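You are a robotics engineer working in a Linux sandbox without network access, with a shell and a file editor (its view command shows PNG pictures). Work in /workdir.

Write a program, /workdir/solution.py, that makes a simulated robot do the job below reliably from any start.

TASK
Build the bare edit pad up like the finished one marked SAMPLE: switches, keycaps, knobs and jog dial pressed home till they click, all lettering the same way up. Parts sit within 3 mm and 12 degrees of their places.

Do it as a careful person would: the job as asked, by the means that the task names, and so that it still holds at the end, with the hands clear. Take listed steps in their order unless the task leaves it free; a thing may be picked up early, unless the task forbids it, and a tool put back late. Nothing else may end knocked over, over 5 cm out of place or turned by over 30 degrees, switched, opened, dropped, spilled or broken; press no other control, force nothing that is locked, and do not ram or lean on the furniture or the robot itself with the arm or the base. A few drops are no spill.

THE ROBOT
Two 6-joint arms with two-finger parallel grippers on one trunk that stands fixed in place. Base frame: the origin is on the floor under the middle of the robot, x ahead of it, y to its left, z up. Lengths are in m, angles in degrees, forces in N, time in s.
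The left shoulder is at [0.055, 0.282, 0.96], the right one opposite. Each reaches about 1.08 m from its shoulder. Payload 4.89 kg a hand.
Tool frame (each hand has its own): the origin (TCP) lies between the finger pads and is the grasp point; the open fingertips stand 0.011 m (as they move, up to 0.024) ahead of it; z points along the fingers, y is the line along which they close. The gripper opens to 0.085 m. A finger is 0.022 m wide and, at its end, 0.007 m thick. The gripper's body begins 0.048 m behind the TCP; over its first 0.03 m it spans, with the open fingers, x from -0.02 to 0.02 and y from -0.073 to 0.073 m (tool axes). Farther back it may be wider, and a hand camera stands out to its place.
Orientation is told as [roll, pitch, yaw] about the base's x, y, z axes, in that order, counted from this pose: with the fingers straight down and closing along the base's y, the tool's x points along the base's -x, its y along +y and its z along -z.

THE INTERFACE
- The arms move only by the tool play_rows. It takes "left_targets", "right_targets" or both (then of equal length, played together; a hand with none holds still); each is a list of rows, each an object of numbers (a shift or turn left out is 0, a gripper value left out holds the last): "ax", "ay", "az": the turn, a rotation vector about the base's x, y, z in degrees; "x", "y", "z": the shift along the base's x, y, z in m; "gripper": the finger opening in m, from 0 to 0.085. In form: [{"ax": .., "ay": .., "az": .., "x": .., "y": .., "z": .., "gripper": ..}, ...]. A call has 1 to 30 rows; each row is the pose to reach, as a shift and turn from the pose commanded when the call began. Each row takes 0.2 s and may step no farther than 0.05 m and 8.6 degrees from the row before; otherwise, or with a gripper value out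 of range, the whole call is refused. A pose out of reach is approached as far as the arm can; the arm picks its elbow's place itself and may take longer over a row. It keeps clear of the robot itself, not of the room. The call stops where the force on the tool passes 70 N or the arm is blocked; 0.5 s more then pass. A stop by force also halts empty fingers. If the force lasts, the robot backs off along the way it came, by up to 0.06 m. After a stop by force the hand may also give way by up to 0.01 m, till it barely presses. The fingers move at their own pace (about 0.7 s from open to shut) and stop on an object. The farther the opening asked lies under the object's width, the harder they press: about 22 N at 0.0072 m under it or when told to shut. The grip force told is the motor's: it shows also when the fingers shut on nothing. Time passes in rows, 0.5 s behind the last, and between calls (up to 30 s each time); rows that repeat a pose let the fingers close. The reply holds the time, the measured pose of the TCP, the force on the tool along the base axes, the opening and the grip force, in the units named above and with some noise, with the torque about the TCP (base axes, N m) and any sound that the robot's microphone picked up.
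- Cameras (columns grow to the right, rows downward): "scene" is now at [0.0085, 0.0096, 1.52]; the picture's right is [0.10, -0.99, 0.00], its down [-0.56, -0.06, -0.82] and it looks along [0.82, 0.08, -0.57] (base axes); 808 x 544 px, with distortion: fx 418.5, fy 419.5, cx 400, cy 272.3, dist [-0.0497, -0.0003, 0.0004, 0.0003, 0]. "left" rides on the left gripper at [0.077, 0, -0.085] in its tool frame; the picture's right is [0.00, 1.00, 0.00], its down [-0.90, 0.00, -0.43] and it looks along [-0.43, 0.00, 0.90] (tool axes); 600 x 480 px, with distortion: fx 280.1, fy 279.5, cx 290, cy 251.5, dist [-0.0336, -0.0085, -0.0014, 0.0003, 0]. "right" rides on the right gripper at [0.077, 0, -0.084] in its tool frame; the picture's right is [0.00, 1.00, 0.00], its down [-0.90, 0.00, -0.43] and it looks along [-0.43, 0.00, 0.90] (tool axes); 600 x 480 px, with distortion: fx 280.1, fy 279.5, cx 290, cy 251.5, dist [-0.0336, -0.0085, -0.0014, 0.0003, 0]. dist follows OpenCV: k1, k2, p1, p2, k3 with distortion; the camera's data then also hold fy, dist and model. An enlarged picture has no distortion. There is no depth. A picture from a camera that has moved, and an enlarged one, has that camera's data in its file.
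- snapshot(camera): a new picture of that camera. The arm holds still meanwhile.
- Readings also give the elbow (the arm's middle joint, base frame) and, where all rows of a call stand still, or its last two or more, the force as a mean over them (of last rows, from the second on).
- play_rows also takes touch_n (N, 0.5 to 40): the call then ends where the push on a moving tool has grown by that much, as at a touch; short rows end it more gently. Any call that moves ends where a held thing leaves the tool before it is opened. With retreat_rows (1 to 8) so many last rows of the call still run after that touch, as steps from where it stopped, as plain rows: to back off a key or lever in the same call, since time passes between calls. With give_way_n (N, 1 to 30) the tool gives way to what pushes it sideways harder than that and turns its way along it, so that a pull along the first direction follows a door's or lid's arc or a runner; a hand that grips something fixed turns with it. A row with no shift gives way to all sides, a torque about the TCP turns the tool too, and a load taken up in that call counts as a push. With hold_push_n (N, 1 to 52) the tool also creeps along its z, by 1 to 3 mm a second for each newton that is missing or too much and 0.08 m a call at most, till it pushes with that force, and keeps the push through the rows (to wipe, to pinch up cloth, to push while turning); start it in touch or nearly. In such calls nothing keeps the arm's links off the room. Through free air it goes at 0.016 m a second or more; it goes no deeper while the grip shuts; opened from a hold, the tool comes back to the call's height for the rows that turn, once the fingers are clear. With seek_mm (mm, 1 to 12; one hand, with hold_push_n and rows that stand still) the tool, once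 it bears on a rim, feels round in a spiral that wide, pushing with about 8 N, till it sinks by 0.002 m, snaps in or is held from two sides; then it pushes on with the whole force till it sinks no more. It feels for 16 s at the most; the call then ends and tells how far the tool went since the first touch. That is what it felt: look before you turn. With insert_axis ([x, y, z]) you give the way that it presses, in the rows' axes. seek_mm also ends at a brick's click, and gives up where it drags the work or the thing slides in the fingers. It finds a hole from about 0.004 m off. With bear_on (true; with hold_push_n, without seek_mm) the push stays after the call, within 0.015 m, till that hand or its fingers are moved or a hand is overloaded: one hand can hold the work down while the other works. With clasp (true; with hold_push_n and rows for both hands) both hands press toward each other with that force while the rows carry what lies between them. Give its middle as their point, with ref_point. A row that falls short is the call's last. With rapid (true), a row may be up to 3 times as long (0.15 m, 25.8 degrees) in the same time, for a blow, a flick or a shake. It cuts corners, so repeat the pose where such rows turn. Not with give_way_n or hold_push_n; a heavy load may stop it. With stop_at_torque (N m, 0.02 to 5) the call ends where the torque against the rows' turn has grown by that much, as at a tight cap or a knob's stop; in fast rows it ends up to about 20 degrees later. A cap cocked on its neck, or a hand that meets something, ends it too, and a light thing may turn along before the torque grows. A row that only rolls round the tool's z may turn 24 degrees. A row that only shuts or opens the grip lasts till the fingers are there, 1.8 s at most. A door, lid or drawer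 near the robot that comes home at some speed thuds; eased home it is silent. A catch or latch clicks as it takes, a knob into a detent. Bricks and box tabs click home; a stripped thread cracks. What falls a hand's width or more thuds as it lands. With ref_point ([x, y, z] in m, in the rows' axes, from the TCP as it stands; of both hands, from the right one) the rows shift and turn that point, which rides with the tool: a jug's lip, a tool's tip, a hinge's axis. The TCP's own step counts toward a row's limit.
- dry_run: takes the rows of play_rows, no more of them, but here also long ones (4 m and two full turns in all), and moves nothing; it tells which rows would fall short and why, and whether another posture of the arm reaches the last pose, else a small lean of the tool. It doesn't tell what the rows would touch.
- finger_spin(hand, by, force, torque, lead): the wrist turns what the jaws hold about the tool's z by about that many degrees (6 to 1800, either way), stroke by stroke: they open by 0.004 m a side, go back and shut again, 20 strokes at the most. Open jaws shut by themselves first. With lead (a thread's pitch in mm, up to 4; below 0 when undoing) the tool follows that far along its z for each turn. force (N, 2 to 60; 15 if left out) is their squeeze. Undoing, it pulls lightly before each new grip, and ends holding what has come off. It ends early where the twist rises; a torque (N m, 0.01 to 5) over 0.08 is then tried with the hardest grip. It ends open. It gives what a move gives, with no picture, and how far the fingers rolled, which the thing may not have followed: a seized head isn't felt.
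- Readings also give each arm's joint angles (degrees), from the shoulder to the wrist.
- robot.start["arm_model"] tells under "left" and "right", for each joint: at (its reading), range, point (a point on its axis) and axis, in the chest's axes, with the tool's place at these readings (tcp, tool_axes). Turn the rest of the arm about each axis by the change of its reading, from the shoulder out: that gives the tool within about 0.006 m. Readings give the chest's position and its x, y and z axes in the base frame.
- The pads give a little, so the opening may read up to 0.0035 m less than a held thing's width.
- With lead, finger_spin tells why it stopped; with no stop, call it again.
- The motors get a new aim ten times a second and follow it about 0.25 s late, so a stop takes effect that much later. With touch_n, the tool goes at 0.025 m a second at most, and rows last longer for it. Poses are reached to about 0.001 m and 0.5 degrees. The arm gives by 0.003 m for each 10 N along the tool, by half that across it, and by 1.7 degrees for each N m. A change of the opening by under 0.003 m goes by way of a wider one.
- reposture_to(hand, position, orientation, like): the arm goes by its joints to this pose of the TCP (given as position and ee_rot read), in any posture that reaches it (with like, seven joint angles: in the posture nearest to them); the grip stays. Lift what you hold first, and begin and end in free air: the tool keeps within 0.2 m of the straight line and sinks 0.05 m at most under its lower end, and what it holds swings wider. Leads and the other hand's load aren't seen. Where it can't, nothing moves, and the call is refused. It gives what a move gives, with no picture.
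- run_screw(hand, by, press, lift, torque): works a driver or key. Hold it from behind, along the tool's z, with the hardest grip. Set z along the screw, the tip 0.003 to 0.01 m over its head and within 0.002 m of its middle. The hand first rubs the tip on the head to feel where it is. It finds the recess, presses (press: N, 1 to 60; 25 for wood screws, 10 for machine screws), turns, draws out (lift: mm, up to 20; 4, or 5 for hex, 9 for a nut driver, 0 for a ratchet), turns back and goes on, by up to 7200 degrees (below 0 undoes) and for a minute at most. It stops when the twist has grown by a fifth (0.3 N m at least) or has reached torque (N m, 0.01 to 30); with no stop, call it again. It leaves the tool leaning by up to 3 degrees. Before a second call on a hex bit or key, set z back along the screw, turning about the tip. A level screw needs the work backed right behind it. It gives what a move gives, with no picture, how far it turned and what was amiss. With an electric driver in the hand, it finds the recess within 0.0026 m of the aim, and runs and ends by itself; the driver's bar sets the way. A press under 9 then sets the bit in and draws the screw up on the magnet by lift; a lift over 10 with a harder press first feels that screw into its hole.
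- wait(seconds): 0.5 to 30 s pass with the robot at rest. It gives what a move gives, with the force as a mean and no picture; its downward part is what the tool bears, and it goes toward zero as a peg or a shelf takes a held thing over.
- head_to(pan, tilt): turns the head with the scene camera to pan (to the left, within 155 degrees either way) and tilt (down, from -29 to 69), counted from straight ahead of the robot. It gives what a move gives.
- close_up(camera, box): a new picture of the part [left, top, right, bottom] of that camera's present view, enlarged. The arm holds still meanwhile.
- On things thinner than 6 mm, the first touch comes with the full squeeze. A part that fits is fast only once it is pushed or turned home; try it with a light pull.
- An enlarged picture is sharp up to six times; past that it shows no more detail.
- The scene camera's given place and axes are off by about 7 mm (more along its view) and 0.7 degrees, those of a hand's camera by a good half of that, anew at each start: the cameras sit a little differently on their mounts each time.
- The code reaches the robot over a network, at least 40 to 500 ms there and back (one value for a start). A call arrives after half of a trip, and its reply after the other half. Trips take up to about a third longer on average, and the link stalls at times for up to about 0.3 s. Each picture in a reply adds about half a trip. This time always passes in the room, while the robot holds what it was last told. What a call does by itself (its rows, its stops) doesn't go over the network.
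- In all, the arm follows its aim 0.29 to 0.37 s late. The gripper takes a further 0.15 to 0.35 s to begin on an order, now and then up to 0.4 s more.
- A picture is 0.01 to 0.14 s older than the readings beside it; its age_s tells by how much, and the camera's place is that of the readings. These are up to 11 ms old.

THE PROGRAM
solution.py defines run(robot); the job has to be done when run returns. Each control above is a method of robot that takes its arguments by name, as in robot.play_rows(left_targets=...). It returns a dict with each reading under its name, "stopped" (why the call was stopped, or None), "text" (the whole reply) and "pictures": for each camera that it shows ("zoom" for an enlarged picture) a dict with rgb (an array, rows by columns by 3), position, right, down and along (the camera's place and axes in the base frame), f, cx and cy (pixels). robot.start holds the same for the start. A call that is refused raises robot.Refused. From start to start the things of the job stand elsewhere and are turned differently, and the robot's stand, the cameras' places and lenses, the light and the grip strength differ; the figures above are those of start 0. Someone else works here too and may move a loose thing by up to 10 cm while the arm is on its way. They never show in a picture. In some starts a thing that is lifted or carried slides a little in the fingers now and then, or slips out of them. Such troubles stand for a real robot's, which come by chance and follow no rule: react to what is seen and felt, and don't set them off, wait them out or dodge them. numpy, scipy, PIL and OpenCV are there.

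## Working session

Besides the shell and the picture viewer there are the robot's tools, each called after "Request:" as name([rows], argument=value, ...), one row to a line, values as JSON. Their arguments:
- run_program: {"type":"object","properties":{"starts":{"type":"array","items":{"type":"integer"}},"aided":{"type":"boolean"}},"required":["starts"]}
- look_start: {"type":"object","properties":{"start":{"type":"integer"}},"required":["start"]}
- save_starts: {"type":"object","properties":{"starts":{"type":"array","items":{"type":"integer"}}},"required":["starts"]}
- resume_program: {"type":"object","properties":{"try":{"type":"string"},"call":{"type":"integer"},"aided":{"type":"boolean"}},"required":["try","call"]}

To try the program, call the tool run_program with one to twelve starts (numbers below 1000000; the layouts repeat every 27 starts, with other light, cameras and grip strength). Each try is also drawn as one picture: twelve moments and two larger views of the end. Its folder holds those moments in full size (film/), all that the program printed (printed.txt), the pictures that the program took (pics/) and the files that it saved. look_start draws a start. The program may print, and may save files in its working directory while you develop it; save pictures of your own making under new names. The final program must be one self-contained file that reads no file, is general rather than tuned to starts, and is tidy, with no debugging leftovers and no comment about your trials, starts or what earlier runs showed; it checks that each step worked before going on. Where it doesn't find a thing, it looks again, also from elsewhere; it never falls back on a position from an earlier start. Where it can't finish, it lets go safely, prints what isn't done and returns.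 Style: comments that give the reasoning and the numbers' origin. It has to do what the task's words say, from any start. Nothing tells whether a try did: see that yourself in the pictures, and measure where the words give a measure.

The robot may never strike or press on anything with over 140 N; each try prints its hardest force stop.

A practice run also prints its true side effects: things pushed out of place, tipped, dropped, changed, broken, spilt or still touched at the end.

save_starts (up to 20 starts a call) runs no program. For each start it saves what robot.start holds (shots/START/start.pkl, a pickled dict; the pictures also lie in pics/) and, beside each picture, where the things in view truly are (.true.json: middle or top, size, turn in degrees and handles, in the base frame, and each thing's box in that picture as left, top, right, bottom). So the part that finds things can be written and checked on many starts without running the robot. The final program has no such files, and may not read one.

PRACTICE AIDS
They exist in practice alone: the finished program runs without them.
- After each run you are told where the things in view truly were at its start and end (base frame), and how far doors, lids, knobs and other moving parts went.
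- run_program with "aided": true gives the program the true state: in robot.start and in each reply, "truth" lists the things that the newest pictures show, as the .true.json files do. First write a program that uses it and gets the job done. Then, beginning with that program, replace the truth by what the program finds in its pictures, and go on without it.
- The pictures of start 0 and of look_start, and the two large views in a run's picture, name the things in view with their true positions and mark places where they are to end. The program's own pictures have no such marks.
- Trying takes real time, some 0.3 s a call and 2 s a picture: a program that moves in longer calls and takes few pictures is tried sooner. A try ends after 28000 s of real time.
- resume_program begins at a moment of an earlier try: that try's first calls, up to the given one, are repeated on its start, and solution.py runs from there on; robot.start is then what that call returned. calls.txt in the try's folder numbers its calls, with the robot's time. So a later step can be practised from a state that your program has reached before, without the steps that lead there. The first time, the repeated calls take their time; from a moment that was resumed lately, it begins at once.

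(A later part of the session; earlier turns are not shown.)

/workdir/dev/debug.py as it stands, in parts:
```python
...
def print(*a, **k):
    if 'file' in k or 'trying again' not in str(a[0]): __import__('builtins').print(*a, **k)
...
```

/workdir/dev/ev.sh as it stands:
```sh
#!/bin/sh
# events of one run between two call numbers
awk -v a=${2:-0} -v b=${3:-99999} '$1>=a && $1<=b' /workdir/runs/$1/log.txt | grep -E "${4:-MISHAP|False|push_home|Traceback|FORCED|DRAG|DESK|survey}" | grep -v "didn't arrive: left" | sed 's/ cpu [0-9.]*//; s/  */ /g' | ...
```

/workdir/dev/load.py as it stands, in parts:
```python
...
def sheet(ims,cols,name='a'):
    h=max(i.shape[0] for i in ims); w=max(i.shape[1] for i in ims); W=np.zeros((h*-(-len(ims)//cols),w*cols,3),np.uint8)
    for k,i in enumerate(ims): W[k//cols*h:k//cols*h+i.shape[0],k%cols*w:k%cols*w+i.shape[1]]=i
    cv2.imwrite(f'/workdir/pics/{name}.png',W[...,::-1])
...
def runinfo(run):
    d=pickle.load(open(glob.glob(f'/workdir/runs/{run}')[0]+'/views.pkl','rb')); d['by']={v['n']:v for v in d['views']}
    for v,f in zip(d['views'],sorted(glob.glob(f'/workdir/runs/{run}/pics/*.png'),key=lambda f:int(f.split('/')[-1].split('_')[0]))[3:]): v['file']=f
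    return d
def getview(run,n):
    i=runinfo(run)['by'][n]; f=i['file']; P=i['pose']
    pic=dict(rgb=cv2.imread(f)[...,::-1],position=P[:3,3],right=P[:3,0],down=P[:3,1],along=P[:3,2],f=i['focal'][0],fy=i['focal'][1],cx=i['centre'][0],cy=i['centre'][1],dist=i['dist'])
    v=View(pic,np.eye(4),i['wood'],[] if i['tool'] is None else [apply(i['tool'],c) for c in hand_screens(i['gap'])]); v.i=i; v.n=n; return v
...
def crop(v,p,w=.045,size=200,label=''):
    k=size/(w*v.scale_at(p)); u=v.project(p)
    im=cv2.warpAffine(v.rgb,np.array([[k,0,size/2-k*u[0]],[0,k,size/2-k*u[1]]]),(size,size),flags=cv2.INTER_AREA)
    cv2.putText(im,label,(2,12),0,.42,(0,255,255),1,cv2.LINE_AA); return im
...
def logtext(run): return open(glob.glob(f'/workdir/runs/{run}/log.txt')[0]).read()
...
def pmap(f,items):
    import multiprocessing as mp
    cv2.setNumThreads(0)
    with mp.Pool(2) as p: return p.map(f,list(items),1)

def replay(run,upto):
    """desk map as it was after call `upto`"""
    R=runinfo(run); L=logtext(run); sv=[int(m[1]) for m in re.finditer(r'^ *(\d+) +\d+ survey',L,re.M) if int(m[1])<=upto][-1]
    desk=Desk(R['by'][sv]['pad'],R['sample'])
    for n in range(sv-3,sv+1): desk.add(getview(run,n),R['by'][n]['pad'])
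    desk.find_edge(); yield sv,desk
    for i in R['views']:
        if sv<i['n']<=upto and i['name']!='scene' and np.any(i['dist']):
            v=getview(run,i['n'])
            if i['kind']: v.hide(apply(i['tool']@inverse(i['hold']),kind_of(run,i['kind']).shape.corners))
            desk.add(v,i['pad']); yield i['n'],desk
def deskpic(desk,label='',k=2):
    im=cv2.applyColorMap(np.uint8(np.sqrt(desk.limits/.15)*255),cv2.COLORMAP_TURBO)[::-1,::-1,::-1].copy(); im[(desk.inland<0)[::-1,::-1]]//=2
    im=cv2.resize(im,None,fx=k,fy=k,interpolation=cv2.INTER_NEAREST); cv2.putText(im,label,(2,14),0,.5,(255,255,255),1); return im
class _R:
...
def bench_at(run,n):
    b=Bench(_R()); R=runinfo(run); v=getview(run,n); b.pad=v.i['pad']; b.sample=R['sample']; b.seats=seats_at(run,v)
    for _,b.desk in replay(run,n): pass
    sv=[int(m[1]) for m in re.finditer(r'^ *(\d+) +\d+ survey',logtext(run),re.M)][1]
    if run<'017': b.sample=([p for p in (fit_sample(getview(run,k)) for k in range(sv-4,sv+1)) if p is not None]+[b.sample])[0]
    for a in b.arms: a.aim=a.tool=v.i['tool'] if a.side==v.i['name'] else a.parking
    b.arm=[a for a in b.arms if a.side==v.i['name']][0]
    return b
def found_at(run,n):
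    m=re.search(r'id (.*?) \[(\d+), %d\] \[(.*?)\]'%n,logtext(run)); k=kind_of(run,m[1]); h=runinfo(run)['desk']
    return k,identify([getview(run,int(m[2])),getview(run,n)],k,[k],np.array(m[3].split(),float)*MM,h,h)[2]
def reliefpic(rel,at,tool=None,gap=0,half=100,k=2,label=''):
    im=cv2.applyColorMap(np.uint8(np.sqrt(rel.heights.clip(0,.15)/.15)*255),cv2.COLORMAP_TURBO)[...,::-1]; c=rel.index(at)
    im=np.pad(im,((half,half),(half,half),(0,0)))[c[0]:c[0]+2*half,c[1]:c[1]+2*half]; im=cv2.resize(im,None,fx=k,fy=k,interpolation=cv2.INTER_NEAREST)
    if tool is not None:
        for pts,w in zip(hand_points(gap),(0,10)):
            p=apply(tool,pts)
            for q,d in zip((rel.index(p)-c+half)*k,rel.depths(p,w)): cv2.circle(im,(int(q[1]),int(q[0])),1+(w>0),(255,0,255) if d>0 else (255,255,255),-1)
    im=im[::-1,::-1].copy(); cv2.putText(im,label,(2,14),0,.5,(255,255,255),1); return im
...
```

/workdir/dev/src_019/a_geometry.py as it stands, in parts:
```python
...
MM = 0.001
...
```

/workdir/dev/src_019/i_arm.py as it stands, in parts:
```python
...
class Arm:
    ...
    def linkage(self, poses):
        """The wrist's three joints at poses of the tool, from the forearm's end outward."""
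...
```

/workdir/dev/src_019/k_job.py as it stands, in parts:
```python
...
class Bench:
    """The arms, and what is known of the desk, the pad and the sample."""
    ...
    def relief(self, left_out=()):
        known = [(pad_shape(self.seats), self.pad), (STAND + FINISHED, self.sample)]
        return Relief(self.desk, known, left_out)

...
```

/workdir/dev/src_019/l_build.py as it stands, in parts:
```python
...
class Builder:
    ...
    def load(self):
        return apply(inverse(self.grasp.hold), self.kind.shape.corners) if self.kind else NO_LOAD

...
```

```bash
cd /workdir && export OMP_NUM_THREADS=1 && dev/ev.sh 019_start17 316 1600 "truth key switch \[79|id switch.*\[7[89][0-9].[0-9 ]* 2[89]|id switch.*\[80[0-9].[0-9 ]* 2[89]" 150 | head; echo; dev/ev.sh 019_start18 327 700 "truth key|id switch.*\] \[8[12]" 150 | head -14; echo;  dev/ev.sh 019_start18 1500 2500 "truth key|SEAT|MISHAP|grasp|press|home switch" 150 | head -24; echo; dev/ev.sh 019_start26 1045 1600 "truth jog|id jog.*-> jog.*q 0.[5-9]" 150 | head -30
```

```text
 322 446 truth key switch [793. 293. 788.] -102.0 160
 380 525 id switch [376, 380] [795.5 290.9 787.1] -> white keycap q 0.66 [794.4 298.8 790. ] yaw 72.4 tilt 105.0 0.05 0.09 0.07 0.13
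 517 718 id switch [513, 517] [793.9 292.5 790.1] -> switch q 0.63 [790.3 292.7 795.7] yaw 167.8 tilt 159.4
1102 1554 id switch [1098, 1102] [793.9 292.5 787.1] -> switch q 0.59 [789.3 292.7 794. ] yaw 167.5 tilt 154.1
1139 1616 id switch [1135, 1139] [792.6 292.6 790.1] -> white keycap q 0.61 [796.4 292.7 788.7] yaw -9.7 tilt 92.0 0.27 0.14 0.24 0.13
1319 1823 id switch [1315, 1319] [795.5 292.6 787.1] -> switch q 0.59 [789.4 292.8 794.6] yaw 164.9 tilt 154.1
1360 1889 id switch [1356, 1360] [795.5 292.6 793.1] -> switch q 0.59 [789.5 292.6 794.1] yaw 164.0 tilt 153.8

 333 565 truth key switch [796. 102. 811.] 113.0 0
 356 610 truth key switch [849. 65. 811.] -23.0 141
 356 610 truth key switch [827. 55. 810.] -126.0 49
 361 615 id switch [357, 361] [827.1 54.8 802.2] -> switch q 0.53 [830.7 58.3 797. ] yaw -131.8 tilt 25.0
 369 634 id switch [365, 369] [826.8 56.2 808.2] -> switch q 0.55 [835.3 61.2 807.7] yaw -147.0 tilt 90.0
 385 667 id switch [381, 385] [827.5 56. 805.2] -> switch q 0.50 [832.2 46.1 802.9] yaw 116.1 tilt 77.0
 410 721 id switch [406, 410] [825.6 54.8 802.2] -> switch q 0.44 [835. 49.1 800.4] yaw 148.7 tilt 77.0
 418 740 id switch [414, 418] [825.3 56.2 811.2] -> switch q 0.49 [831.9 61.8 807.2] yaw -128.6 tilt 55.0
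 442 784 id switch [438, 442] [827.2 56.3 802.2] -> switch q 0.41 [831.5 62.4 808.1] yaw -124.2 tilt 55.0
 515 927 id switch [511, 515] [827.1 53.3 802.2] -> switch q 0.49 [832.4 58. 798. ] yaw -137.2 tilt 50.4
 523 945 id switch [519, 523] [826.8 53.2 811.2] -> switch q 0.51 [822.3 64.5 787.6] yaw -62.4 tilt 90.0
 547 990 id switch [543, 547] [827.1 54.8 811.2] -> switch q 0.44 [832. 49.1 806.6] yaw 131.7 tilt 55.0
 617 1104 id switch [613, 617] [827.1 53.3 805.2] -> switch q 0.57 [831.2 48.9 801.5] yaw 120.8 tilt 55.0
 650 1174 id switch [646, 650] [825.7 54.9 811.2] -> switch q 0.58 [828.9 57.7 802.3] yaw -129.3 tilt 25.0

1539 2855 grasp switch left cost 6.0 DESK tilt 0 slant 45 lean 45 tip [4. 0. 9.3] stretch 0.625 roll 31 clash 6.7
1542 2871 MISHAP it is no longer where it was
1552 2882 grasp switch left cost 0.3 seat slant 3 lean 3 tip [-2. 0. 7.] stretch 0.752 roll 32 clash 13.6
1557 2901 MISHAP the hand was stopped on its way down
1567 2912 grasp switch left DRAG [ 0. 55. 0.] slant 5 lean 5 tip [ 1. 9.9 15.7] stretch 0.753 roll 118 clash 0.0
1579 2946 truth key switch [798. 165. 788.] 122.0 90
1592 2961 grasp switch left cost 7.9 DESK tilt 22 slant 25 lean 65 tip [-0.4 0. 3.4] stretch 0.597 roll -57 clash 0.3
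1607 2997 truth key switch [760. 185. 787.] 60.0 0
1612 3002 grasp switch left cost 0.0 seat slant 0 lean 0 tip [-0. -0. 6.4] stretch 0.633 roll -21 clash 0.0
1623 3025 truth key switch [826. 77. 842.] 0.0 0
1629 3036 press switch True end [-0.2 0.1 0.2] : it sank and bears again, or is held from two 
1633 3041 home switch True 1633 q 0.76 [0.1 0.1 0. ] yaw 0.1 tilt 0.0
1633 3041 SEAT 6 switch True
1636 3045 truth key switch [825. 78. 807.] 0.0 0
1855 3477 SEAT 7 switch False
1896 3557 grasp black keycap right cost 3.0 DESK tilt 0 slant 0 lean 0 tip [-0. 0. 1.5] stretch 0.657 roll -19 clash 0.0
1917 3596 grasp black keycap left cost 0.0 seat slant 0 lean 0 tip [-0. 0. 1.5] stretch 0.783 roll 28 clash 0.0
1936 3637 press black keycap True end [0.1 0.2 0.1] : it sank and bears again, or is held from two 
1940 3641 SEAT 14 black keycap True
2174 4081 SEAT 7 switch False
2402 4548 SEAT 7 switch False

1080 1957 id jog dial [1076, 1080] [905. 263.4 796.8] -> jog dial q 0.89 [904.8 263.6 795.5] yaw -169.4 tilt 180.0
1099 1991 id jog dial [1095, 1099] [919.3 257.6 790.8] -> jog dial q 0.94 [917.9 256.3 795.5] yaw -178.9 tilt 180.0
1118 2024 id jog dial [1114, 1118] [932.9 282.2 793.8] -> jog dial q 0.94 [932.4 281.9 795.5] yaw 179.2 tilt 180.0
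1168 2110 id jog dial [1164, 1168] [917. 176.4 814.8] -> jog dial q 0.51 [920.5 167.6 825.5] yaw 179.6 tilt 90.0
1176 2129 id jog dial [1172, 1176] [935. 375.9 787.8] -> jog dial q 0.58 [931.3 371.9 800.8] yaw -108.0 tilt 85.1
1196 2177 truth jog dial [932. 364. 802.] 164.0 85
1201 2182 id jog dial [1197, 1201] [934. 353.8 790.8] -> jog dial q 0.72 [931.3 371. 801.4] yaw -45.6 tilt 84.9
1242 2262 id jog dial [1238, 1242] [934.4 354.7 790.8] -> jog dial q 0.52 [931.4 370.7 800.4] yaw -74.0 tilt 86.3
1250 2275 id jog dial [1246, 1250] [934.4 362.2 790.8] -> jog dial q 0.52 [931. 372.9 801.9] yaw -89.3 tilt 90.0
1294 2370 truth jog dial [926. 425. 787.] 123.0 0
1299 2375 id jog dial [1295, 1299] [925.5 425.7 790.8] -> jog dial q 0.91 [925.6 425.4 780.2] yaw 5.4 tilt 0.0
1335 2445 truth jog dial [878. 64. 818.] 94.0 21
```

```bash
cd /workdir && dev/ev.sh 019_start20 1072 3300 "truth small|id knob.*-> knob.*q 0.[6-9]|grasp|MISHAP|SEAT|set down|press |FORCED" 140 | head -64
```

```text
1072 1473 FORCED DROP knob [823. 26.4 841.1]
1124 1560 truth small pad knob [821. 27. 821.] 53.0 24
1124 1560 truth small pad knob [824. 64. 814.] -28.0 0
1330 1875 id knob [1326, 1330] [781.3 126.6 803.4] -> knob q 0.66 [766.2 127.4 813.6] yaw 0.4 tilt 90.0
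1335 1886 grasp knob left cost 10.2 DESK tilt 24 slant 20 lean 70 tip [-4.1 0. 14.8] stretch 0.770 roll 11 clash 16.0
1342 1902 MISHAP the hand was stopped on its way down
1351 1909 id knob [1347, 1351] [774.5 128.9 806.4] -> knob q 0.60 [770.2 131. 789.5] yaw 0.7 tilt 90.0
1372 1944 id knob [1368, 1372] [785.8 126.6 827.4] -> knob q 0.60 [766.4 131.1 789.5] yaw -0.9 tilt 90.0
1405 1997 id knob [1401, 1405] [782. 128.9 806.4] -> knob q 0.70 [782.6 127.7 815.1] yaw 179.4 tilt 90.0
1447 2069 id knob [1443, 1447] [786.1 126.6 827.4] -> knob q 0.60 [775.1 122.2 789.5] yaw 90.3 tilt 90.0
1480 2125 grasp knob left DRAG [-30. 0. 0.] slant 0 lean 90 tip [ 9.2 -0. 7.8] stretch 0.673 roll 57 clash 0.0
1500 2156 id knob [1496, 1500] [775.9 126.2 812.4] -> knob q 0.68 [774.9 136.3 813.3] yaw -89.6 tilt 90.0
1530 2204 grasp knob right cost 6.1 DESK tilt 12 slant 40 lean 50 tip [-0.8 0. 7.1] stretch 0.703 roll -113 clash 0.0
1543 2232 FORCED DROP knob [755.4 132.9 846. ]
1549 2237 truth small pad knob [820. 28. 821.] 54.0 27
1570 2266 id knob [1566, 1570] [781.6 131.1 818.4] -> knob q 0.63 [775.2 120.2 815.6] yaw 136.3 tilt 84.9
1611 2332 id knob [1607, 1611] [782.4 128.1 803.4] -> knob q 0.69 [782.2 128.1 815.3] yaw -177.5 tilt 90.0
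1620 2345 id knob [1616, 1620] [781.3 130.9 824.4] -> knob q 0.67 [766.9 129.4 824.1] yaw 2.9 tilt 90.0
1663 2417 id knob [1659, 1663] [767.7 132.5 812.4] -> knob q 0.68 [782.2 130.7 811.9] yaw 179.7 tilt 90.0
1680 2442 grasp knob left DRAG [-47.6 -27.5 0. ] slant 0 lean 90 tip [ 9.2 -0. 7.8] stretch 0.673 roll -48 clash 0.0
1702 2481 id knob [1698, 1702] [782.9 129.2 800.4] -> knob q 0.67 [782.3 128.2 814.8] yaw -176.7 tilt 90.0
1719 2506 id knob [1715, 1719] [779.7 129.5 833.4] -> knob q 0.71 [774.2 135.2 814.7] yaw -85.4 tilt 90.0
1736 2532 grasp knob left cost 6.1 DESK tilt 12 slant 40 lean 50 tip [-0.8 0. 7.1] stretch 0.765 roll -55 clash 0.4
1749 2562 set down [708.8 117.7 790.9]
1842 2682 id knob [1838, 1842] [818.6 17. 797.4] -> knob q 0.62 [823.9 25.9 813.5] yaw 165.1 tilt 26.8
2023 2962 SEAT 17 knob False
2031 2970 grasp jog dial left cost 0.0 seat slant 0 lean 0 tip [ 0. -0. 1.5] stretch 0.696 roll -6 clash 0.0
2048 2998 press jog dial True end [0. 0.1 0.3] ): it sank and bears again, or is held from two
2052 3001 SEAT 18 jog dial True
2101 3055 grasp black keycap left cost 6.3 DESK tilt 32 slant 35 lean 57 tip [ 1.1 -0. 2. ] stretch 0.493 roll -53 clash 0.0
2118 3082 set down [708.2 165.8 789.6]
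2126 3089 grasp black keycap left cost 0.0 seat slant 0 lean 0 tip [-0. 0. 1.5] stretch 0.591 roll -80 clash 0.0
2139 3108 FORCED DROP black keycap [773.5 128.2 846.1]
2166 3141 grasp black keycap left cost 7.3 DESK tilt 32 slant 30 lean 75 tip [2.2 0. 4.2] stretch 0.720 roll 12 clash 1.0
2182 3168 set down [708.3 140.6 790.6]
2190 3176 grasp black keycap left cost 0.0 seat slant 0 lean 0 tip [ 0. -0. 1.5] stretch 0.597 roll -77 clash 0.0
2208 3205 press black keycap True end [-0.3 0.1 -0.5] : it sank and bears again, or is held from two 
2212 3208 SEAT 14 black keycap True
2222 3214 grasp yellow keycap left cost 3.0 DESK tilt 0 slant 0 lean 0 tip [0. 0. 1.5] stretch 0.680 roll -72 clash 0.0
2234 3242 set down [709.3 94.5 786.3]
2242 3248 grasp yellow keycap left cost 0.0 seat slant 0 lean 0 tip [-0. 0. 1.5] stretch 0.620 roll 16 clash 0.0
2262 3277 press yellow keycap True end [-0.2 0.1 0.1] : it sank and bears again, or is held from two 
2266 3281 SEAT 15 yellow keycap True
2269 3284 truth small pad knob [823. 64. 814.] -28.0 0
2344 3411 id knob [2340, 2344] [805.3 51.5 788.4] -> knob q 0.61 [799.4 49.5 812.2] yaw 3.9 tilt 90.0
2540 3730 SEAT 17 knob False
2617 3832 id knob [2613, 2617] [785.8 126.5 824.4] -> knob q 0.65 [766.1 127.9 814.6] yaw -1.2 tilt 90.0
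2618 3832 grasp knob right cost 12.6 DESK tilt 90 slant 25 lean 115 tip [-3.2 0. 2.7] stretch 0.709 roll -32 clash 13.6
2625 3851 MISHAP the hand was stopped on its way down
2691 3947 id knob [2687, 2691] [781.8 127.7 803.4] -> knob q 0.64 [774.7 136.4 812.3] yaw -101.2 tilt 85.9
2820 4145 id knob [2816, 2820] [782.8 125. 821.4] -> knob q 0.63 [765.5 127.8 814.4] yaw -0.1 tilt 90.0
2910 4294 SEAT 17 knob False
3029 4464 id knob [3025, 3029] [779.6 126.4 812.4] -> knob q 0.60 [766.1 127.7 814.1] yaw -0.4 tilt 90.0
3061 4513 id knob [3057, 3061] [785.6 123.4 824.4] -> knob q 0.64 [775.7 136.2 820.5] yaw 90.2 tilt 120.0
3198 4726 id knob [3194, 3198] [781.2 128. 809.4] -> knob q 0.63 [774.4 136.5 812.5] yaw -160.8 tilt 88.5
3231 4779 SEAT 17 knob False
```

```bash
cd /workdir && export OMP_NUM_THREADS=1 && dev/ev.sh 019_start26 1335 1600 "id jog|nothing" 150 | head -8; rm -f pics/a.png; python - <<'E'
exec(open('dev/load.py').read())
ims=[]
for run,ns,p,w in (('019_start17',(513,517),(793,293,788),.05),('019_start18',(357,361),(827,55,810),.05),('019_start20',(1838,1842),(820,28,821),.06),('019_start20',(1401,1405),(775,128,817),.06),('019_start26',(1197,1201),(932,364,802),.1),('019_start26',(1336,1340),(878,64,818),.11)):
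    for n in ns:
        if n in runinfo(run)['by']: ims.append(crop(getview(run,n),np.array(p)*MM,w,300,'%s %d'%(run[9:],n)))
sheet(ims,4)
E
```

```text
1340 2451 id jog dial [1336, 1340] [1025.9 260.2 787.8] -> white keycap q 0.44 [1016.7 268.9 790.4] yaw -163.2 tilt 105.0 -0.07 0.10 -0.09 0.16
1340 2451 nothing jog dial [1024.4 260.2 788.2]
1344 2461 nothing jog dial [877.4 62.2 788.2]
1352 2472 id jog dial [1348, 1352] [823.4 360.7 787.8] -> jog dial q 0.13 [827. 351.1 801.9] yaw 84.5 tilt 90.0
1352 2472 nothing jog dial [844.4 353.2 788.2]
1365 2503 nothing jog dial [875.4 47.5 804.6]
1369 2507 nothing jog dial [875.7 48.2 884.3]
1377 2518 id jog dial [1373, 1377] [1026. 260.1 787.8] -> white keycap q 0.44 [1022.6 271.4 791.5] yaw -160.6 tilt 180.0 0.14 0.09 0.12 0.09
```

View /workdir/pics/a.png

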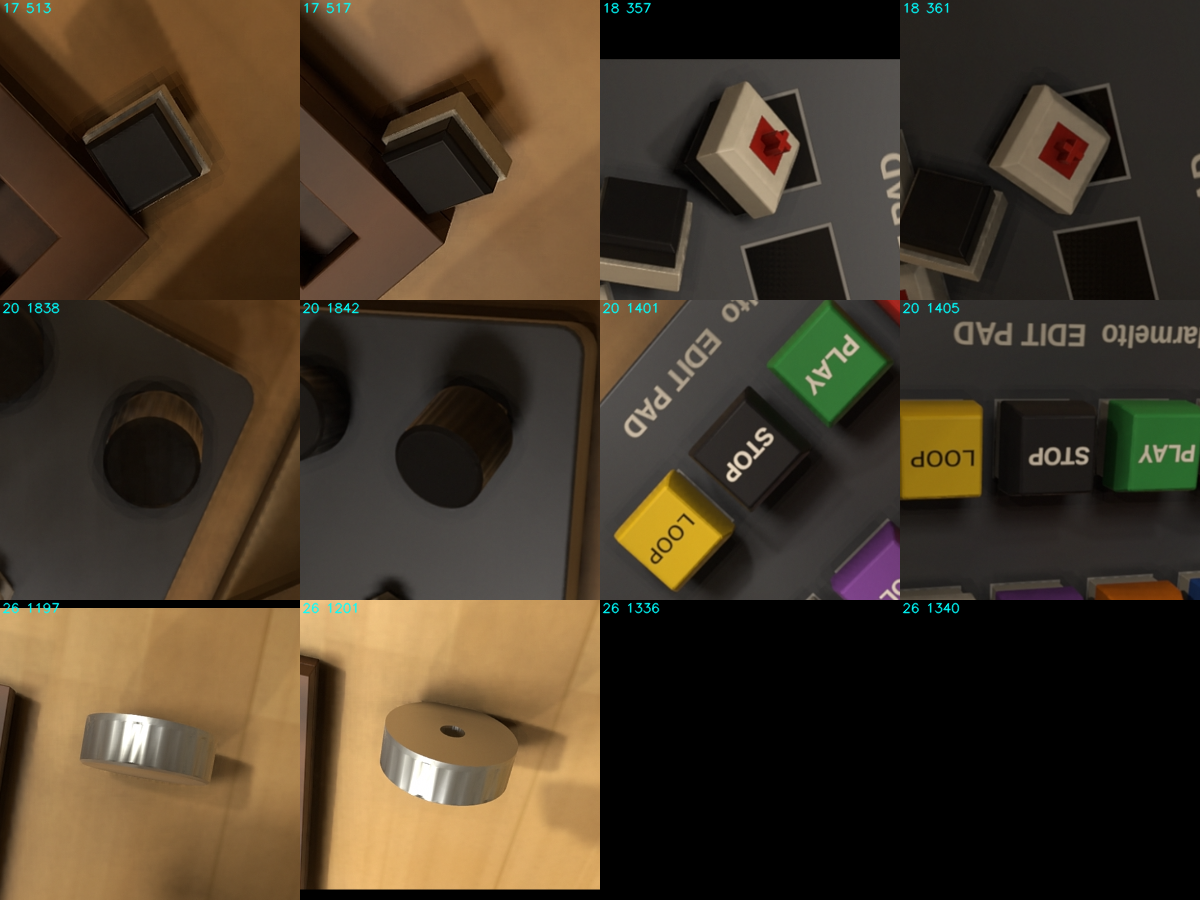

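View /workdir/runs/019_start20/film.png

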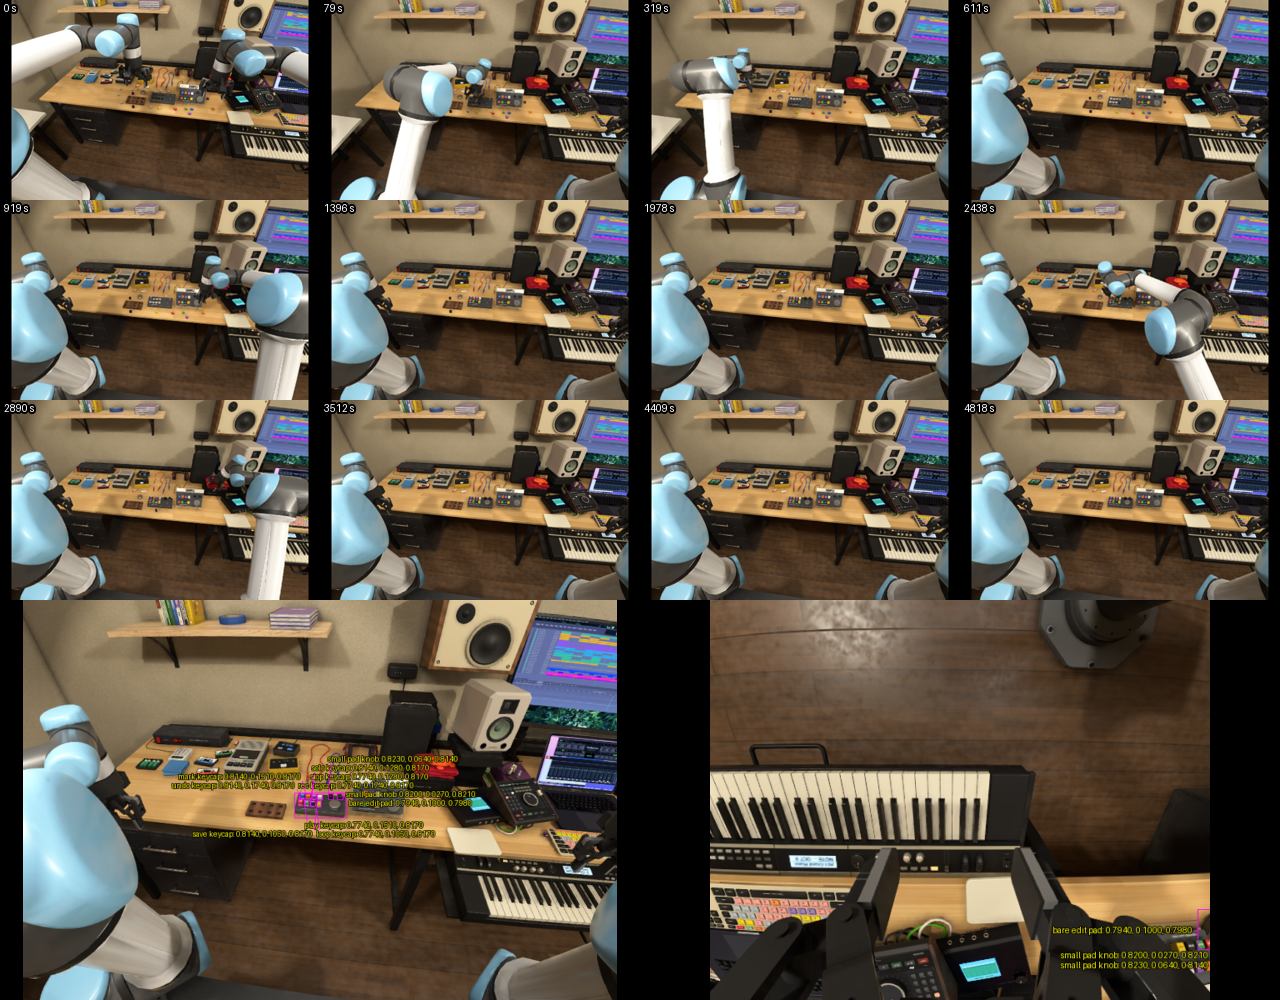

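```bash
cd /workdir && export OMP_NUM_THREADS=1 && rm -f pics/a.png; grep -l "spirit" -r shots/*/pics/*.json | head -3; python - <<'E'
exec(open('dev/load.py').read())
run='019_start20'
sv=[int(m[1]) for m in re.finditer(r'^ *(\d+) +\d+ survey',logtext(run),re.M)]; print(sv)
full=[v['n'] for v in runinfo(run)['views'] if v['name']=='scene' and v['dist'].any()]; print(full)
a,b=[getview(run,n).rgb for n in (full[3],full[-1])]
d=np.uint8(abs(a/a.mean()-b/b.mean()).max(-1,keepdims=True).repeat(3,-1).clip(0,1)*255)
sheet([a,d,getview(run,sv[1]-3).rgb,getview(run,sv[-1]-3).rgb],2)
E
```

```text
[17, 53, 416, 482, 1121, 1207, 1397, 1603, 1806, 1887, 2320, 2405, 2683, 2765, 2997, 3086]
[4, 8, 13, 47, 410, 476, 1115, 1201, 1391, 1597, 1800, 1881, 2314, 2399, 2677, 2759, 2991, 3080]
```

View /workdir/pics/a.png

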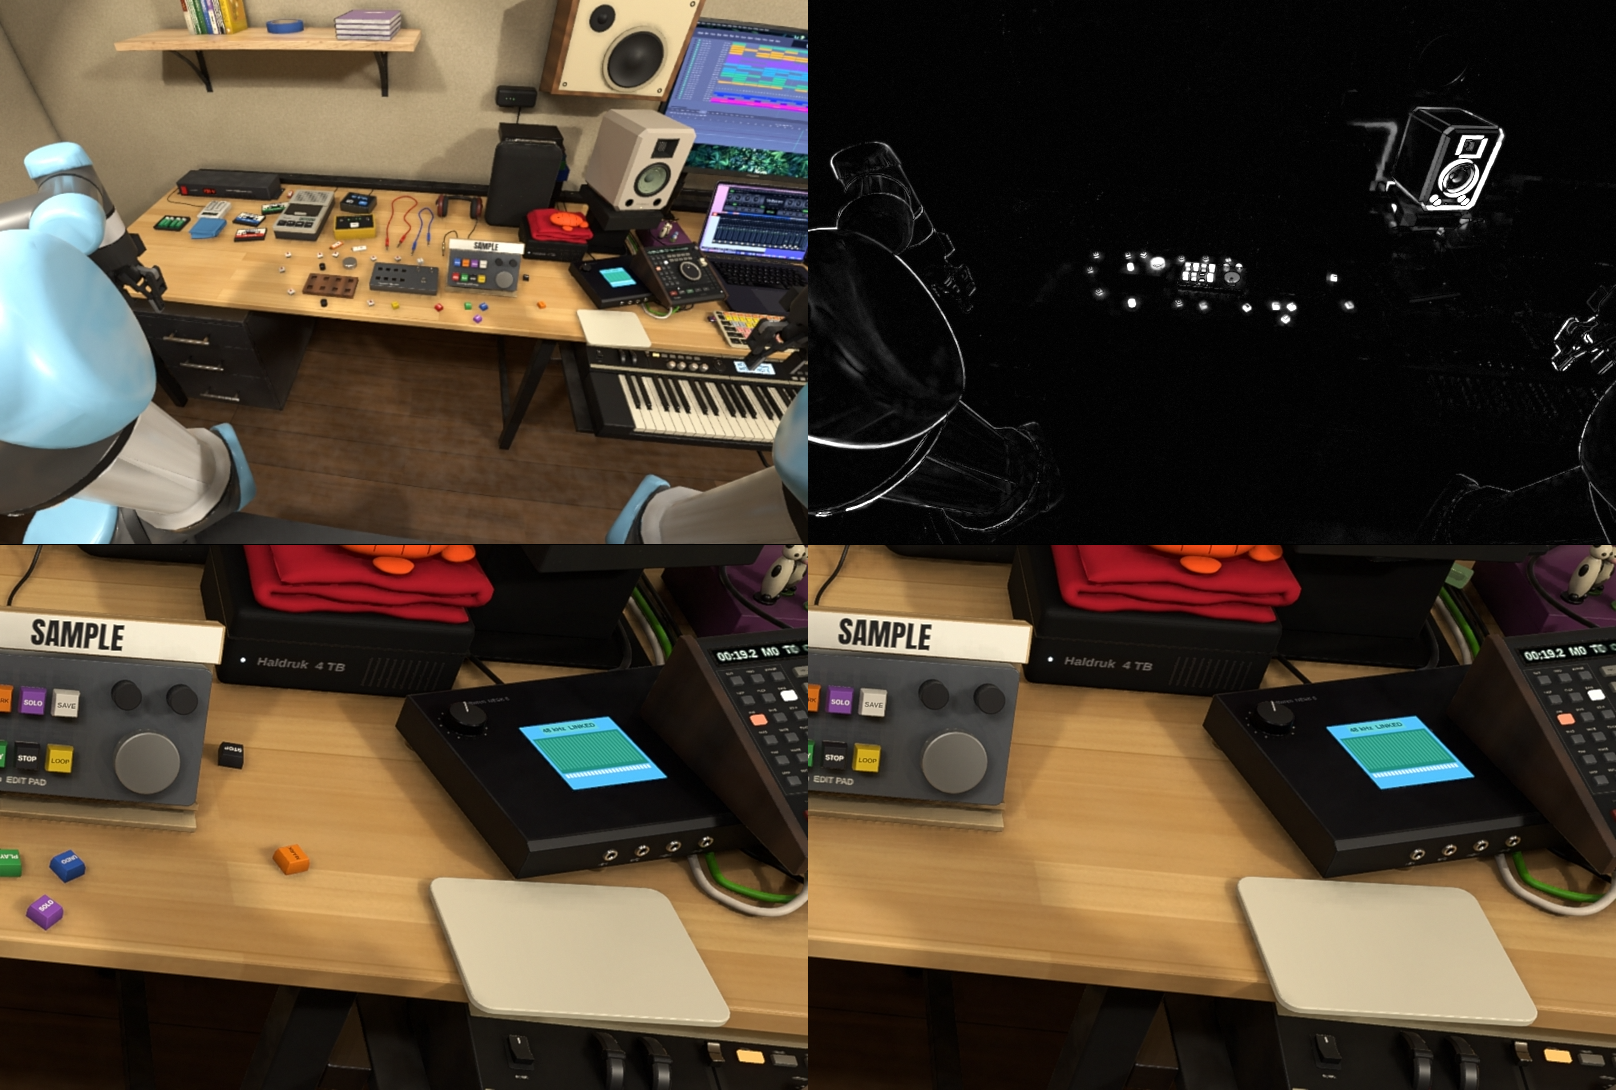

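```bash
cd /workdir && export OMP_NUM_THREADS=1 && rm -f pics/a.png; python - <<'E'
exec(open('dev/load.py').read())
run='019_start20'
full=[47, 410, 476, 1115, 1201, 1391, 1597, 1800, 1881, 2314, 2399, 2677, 2759, 2991, 3080]
ims=[getview(run,n).rgb[100:220,570:710].astype(float) for n in full]
print([(n,round(abs(a/a.mean()-b/b.mean()).mean(),3)) for n,a,b in zip(full[1:],ims,ims[1:])])
def f(run):
    out=[]
    for k,(n,d) in enumerate(replay(run,400 if run=='019_start20' else 390)):
        if k==0: first=d.limits.copy()
    im=deskpic(d,run,2)
    im[cv2.resize(np.uint8((d.limits>=.149)&(d.inland>=0))[::-1,::-1],None,fx=2,fy=2,interpolation=0)>0]=255
    b=Bench(_R())
    for i in runinfo(run)['views']:
        if i['tool'] is not None:
            a=[a for a in b.arms if a.side==i['name']][0]
            for p,c in zip(a.linkage(i['tool']),((255,0,255),(255,0,0),(0,0,0))):
                u=(p-d.cells[0,0])/d.CELL; cv2.circle(im,(int(im.shape[1]-2*u[1]),int(im.shape[0]-2*u[0])),2,c,-1)
    return im
sheet(pmap(f,['019_start20','019_start18','019_start26','019_start23']),2)
E
```

```text
[(410, 0.009), (476, 0.012), (1115, 0.009), (1201, 0.009), (1391, 0.009), (1597, 0.009), (1800, 0.009), (1881, 0.009), (2314, 0.009), (2399, 0.009), (2677, 0.222), (2759, 0.009), (2991, 0.011), (3080, 0.01)]
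```

View /workdir/pics/a.png

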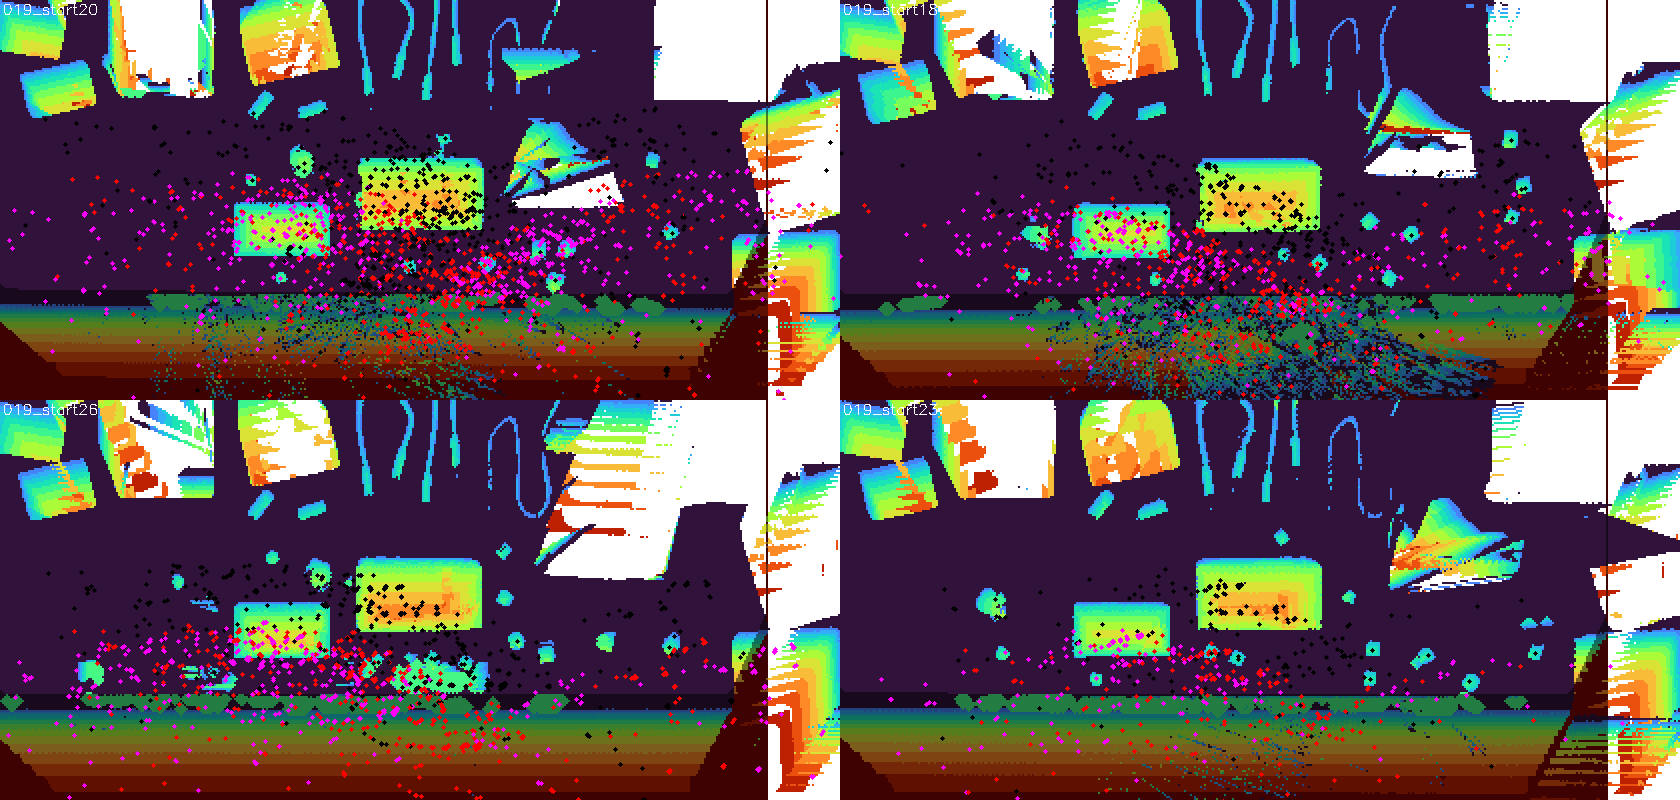

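```bash
cd /workdir && dev/ev.sh 019_start20 2399 2677 "nothing|  ! |grasp" 100 | head -40
```

```text
2444 3575 nothing knob [823.1 25.3 804.6]
2452 3588 nothing knob [790.3 165.5 788.2]
2460 3601 nothing knob [784.3 126.5 788.2]
2468 3613 nothing knob [799.3 54.5 788.2]
2476 3624 nothing knob [829.3 168.5 788.2]
2484 3640 nothing knob [ 949.3 -266.5 788.2]
2492 3653 nothing knob [826.3 114.5 788.2]
2500 3665 nothing knob [826.3 27.5 788.2]
2508 3678 nothing knob [787.3 93.5 788.2]
2516 3689 nothing knob [778.3 75.5 788.2]
2524 3702 nothing knob [841.3 18.5 788.2]
2532 3718 nothing knob [ 595.3 -431.5 788.2]
2536 3726 nothing knob [ 904.3 -110.5 788.2]
2540 3730 nothing knob [784.3 21.5 788.2]
2581 3769 nothing knob [823.2 25.7 804.6]
2589 3782 nothing knob [793.3 171.5 788.2]
2597 3795 nothing knob [790.3 63.5 788.2]
2605 3812 nothing knob [ 958.3 -530.5 788.2]
2609 3823 nothing knob [ 952.3 -260.5 788.2]
2618 3832 grasp knob right cost 12.6 DESK tilt 90 slant 25 lean 115 tip [-3.2 0. 2.7] stretch 0.709 
2625 3851 ! play_rows stopped in row 1 (right hand): the force on the tool changed by as muc []
2634 3861 nothing knob [774.3 127.7 814.6]
2642 3871 nothing knob [790.3 162.5 788.2]
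2650 3882 nothing knob [781.3 72.5 788.2]
2658 3894 nothing knob [781.3 126.5 788.2]
2666 3904 nothing knob [832.3 174.5 788.2]
2674 3917 nothing knob [808.3 33.5 788.2]
```

```bash
cd /workdir && export OMP_NUM_THREADS=1 && rm -f pics/a.png; dev/ev.sh 019_start26 630 712 "truth mark|id orange|DRAG" 130;  dev/ev.sh 019_start18 985 1005 "." 130; dev/ev.sh 019_start26 372 387 "." 130; python - <<'E'
exec(open('dev/load.py').read())
ims=[getview('019_start26',n).rgb for n in (1344,1365)]
for run,n in (('019_start26',637),('019_start26',654)):
    b=bench_at(run,n); k,pose=found_at(run,n); rel=b.relief([(k.shape,pose)])
    ims+=[cv2.resize(reliefpic(rel,pose[:3,3]),(480,480)),getview(run,n-1).rgb]
ims+=[getview('019_start18',n).rgb for n in [v['n'] for v in runinfo('019_start18')['views'] if v['n']<1004][-1:]]
ims+=[getview('019_start26',n).rgb for n in [v['n'] for v in runinfo('019_start26')['views'] if v['n']<386][-1:]]
sheet([cv2.resize(i,None,fx=.8,fy=.8) for i in ims],4)
E
```

```text
 637 1147 id orange keycap [633, 637] [ 824. -278.1 788.8] -> orange keycap q 0.98 [ 824.6 -277.8 780.2] yaw 133.9 tilt 0.0 0.89 0
 637 1147 grasp orange keycap right DRAG [-13. -7.5 0. ] slant 0 lean 0 tip [ 0. 0. 11.4] stretch 0.673 roll 44 clash 0.0
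 649 1179 truth mark keycap [ 812. -285. 786.] 134.0 0
 654 1185 id orange keycap [650, 654] [ 811.6 -285.3 785.8] -> orange keycap q 0.90 [ 811.8 -285.3 780.2] yaw 133.1 tilt 0.0 0.92 
 654 1185 grasp orange keycap right DRAG [13. 7.5 0. ] slant 0 lean 0 tip [ 0. 0. 11.4] stretch 0.659 roll -15 clash 0.0
 671 1216 id orange keycap [667, 671] [ 823.3 -279.3 785.8] -> orange keycap q 1.00 [ 824. -278.6 780.2] yaw 133.0 tilt 0.0 0.93 0
 671 1216 grasp orange keycap right DRAG [ 7.5 -13. 0. ] slant 5 lean 5 tip [-6.8 -7.3 12.2] stretch 0.659 roll -1 clash 0.0
 682 1241 truth mark keycap [ 831. -292. 786.] 134.0 0
 687 1246 id orange keycap [683, 687] [ 831.5 -291.6 785.8] -> orange keycap q 0.97 [ 831.3 -292.1 780.2] yaw 133.2 tilt 0.0 0.92 
 687 1246 grasp orange keycap right DRAG [ 7.5 -13. 0. ] slant 5 lean 5 tip [-0.3 10. 12.2] stretch 0.689 roll 45 clash 0.0
 698 1271 truth mark keycap [ 838. -304. 786.] 134.0 0
 703 1276 id orange keycap [699, 703] [ 837.3 -305. 785.8] -> orange keycap q 0.97 [ 838. -304.4 780.2] yaw 134.1 tilt 0.0 0.91 0.
 703 1276 grasp orange keycap right DRAG [ 7.5 13. 0. ] slant 5 lean 5 tip [-2.4 -9.7 12.2] stretch 0.669 roll 32 clash 0.0
 986 1795 id red keycap [982, 986] [ 810.7 -116.1 785.4] -> red keycap q 1.01 [ 810.8 -115.7 779.8] yaw -50.4 tilt 0.0 0.98 0.29 0
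 986 1795 grasp red keycap left cost 1.7 seat slant 3 lean 3 tip [-2. 0. 2.1] stretch 0.801 roll -24 clash 2.7
 990 1806 settle [ 0.5 -0.1 -0.4] -> [ 0.5 -0.1 -0.4] 0 rot [-0.2 -0. 0. ]
 993 1810 settle [ 0.5 -0.1 -0.6] -> [-0.3 -0.3 0.5] 2 rot [-0.2 -0. 0. ]
 995 1813 picked red keycap gap 17.6
 998 1818 truth rec keycap [825. 124. 852.] -90.0 0
 998 1818 pad 998 True 0.74 moved [0.1 0.4 0. ] 0.15
1000 1824 settle [0.6 1. 0.3] -> [ 0.5 -0.1 0.5] 1 rot [ 0.1 0. -0. ]
1002 1825 held red keycap 1002 0.44 0.69 [-0.4 -0.1 0. ] gap 17.6
1002 1825 pad 1002 True 0.72 moved [ 0.3 -0.2 0. ] -0.05
1003 1827 settle [ 0.1 -0.2 0.5] -> [ 0.1 -0.2 0.5] 0 rot [0.1 0. 0. ]
1004 1844 press red keycap False end [-7.3 -6.7 2.4] 
1005 1846 MISHAP it doesn't catch in its seat
 373 672 settle [-0.4 -0.7 0. ] -> [0.4 0.5 0.1] 2 rot [ 0.1 0.1 -0. ]
 375 675 picked switch gap 15.4
 378 680 truth key switch [875. 151. 840.] 90.0 0
 378 680 pad 378 True 0.71 moved [-0. 0.1 0. ] -0.18
 380 684 settle [-0.4 0.9 -0.8] -> [-0.1 -0.3 0.4] 1 rot [ 0. -0.1 0.2]
 382 686 held switch 382 0.80 0.80 [0. 0. 0.] gap 15.4
 382 686 pad 382 True 0.84 moved [0.2 0.5 0. ] 0.08
 385 690 settle [-0.4 0.5 0.6] -> [-0.1 0.2 -0.5] 2 rot [ 0. -0.2 0.1]
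 386 697 press switch False end [-3.2 1.5 2.2] ): it sank and bears again, or is held from two
 387 698 MISHAP it doesn't catch in its seat
```

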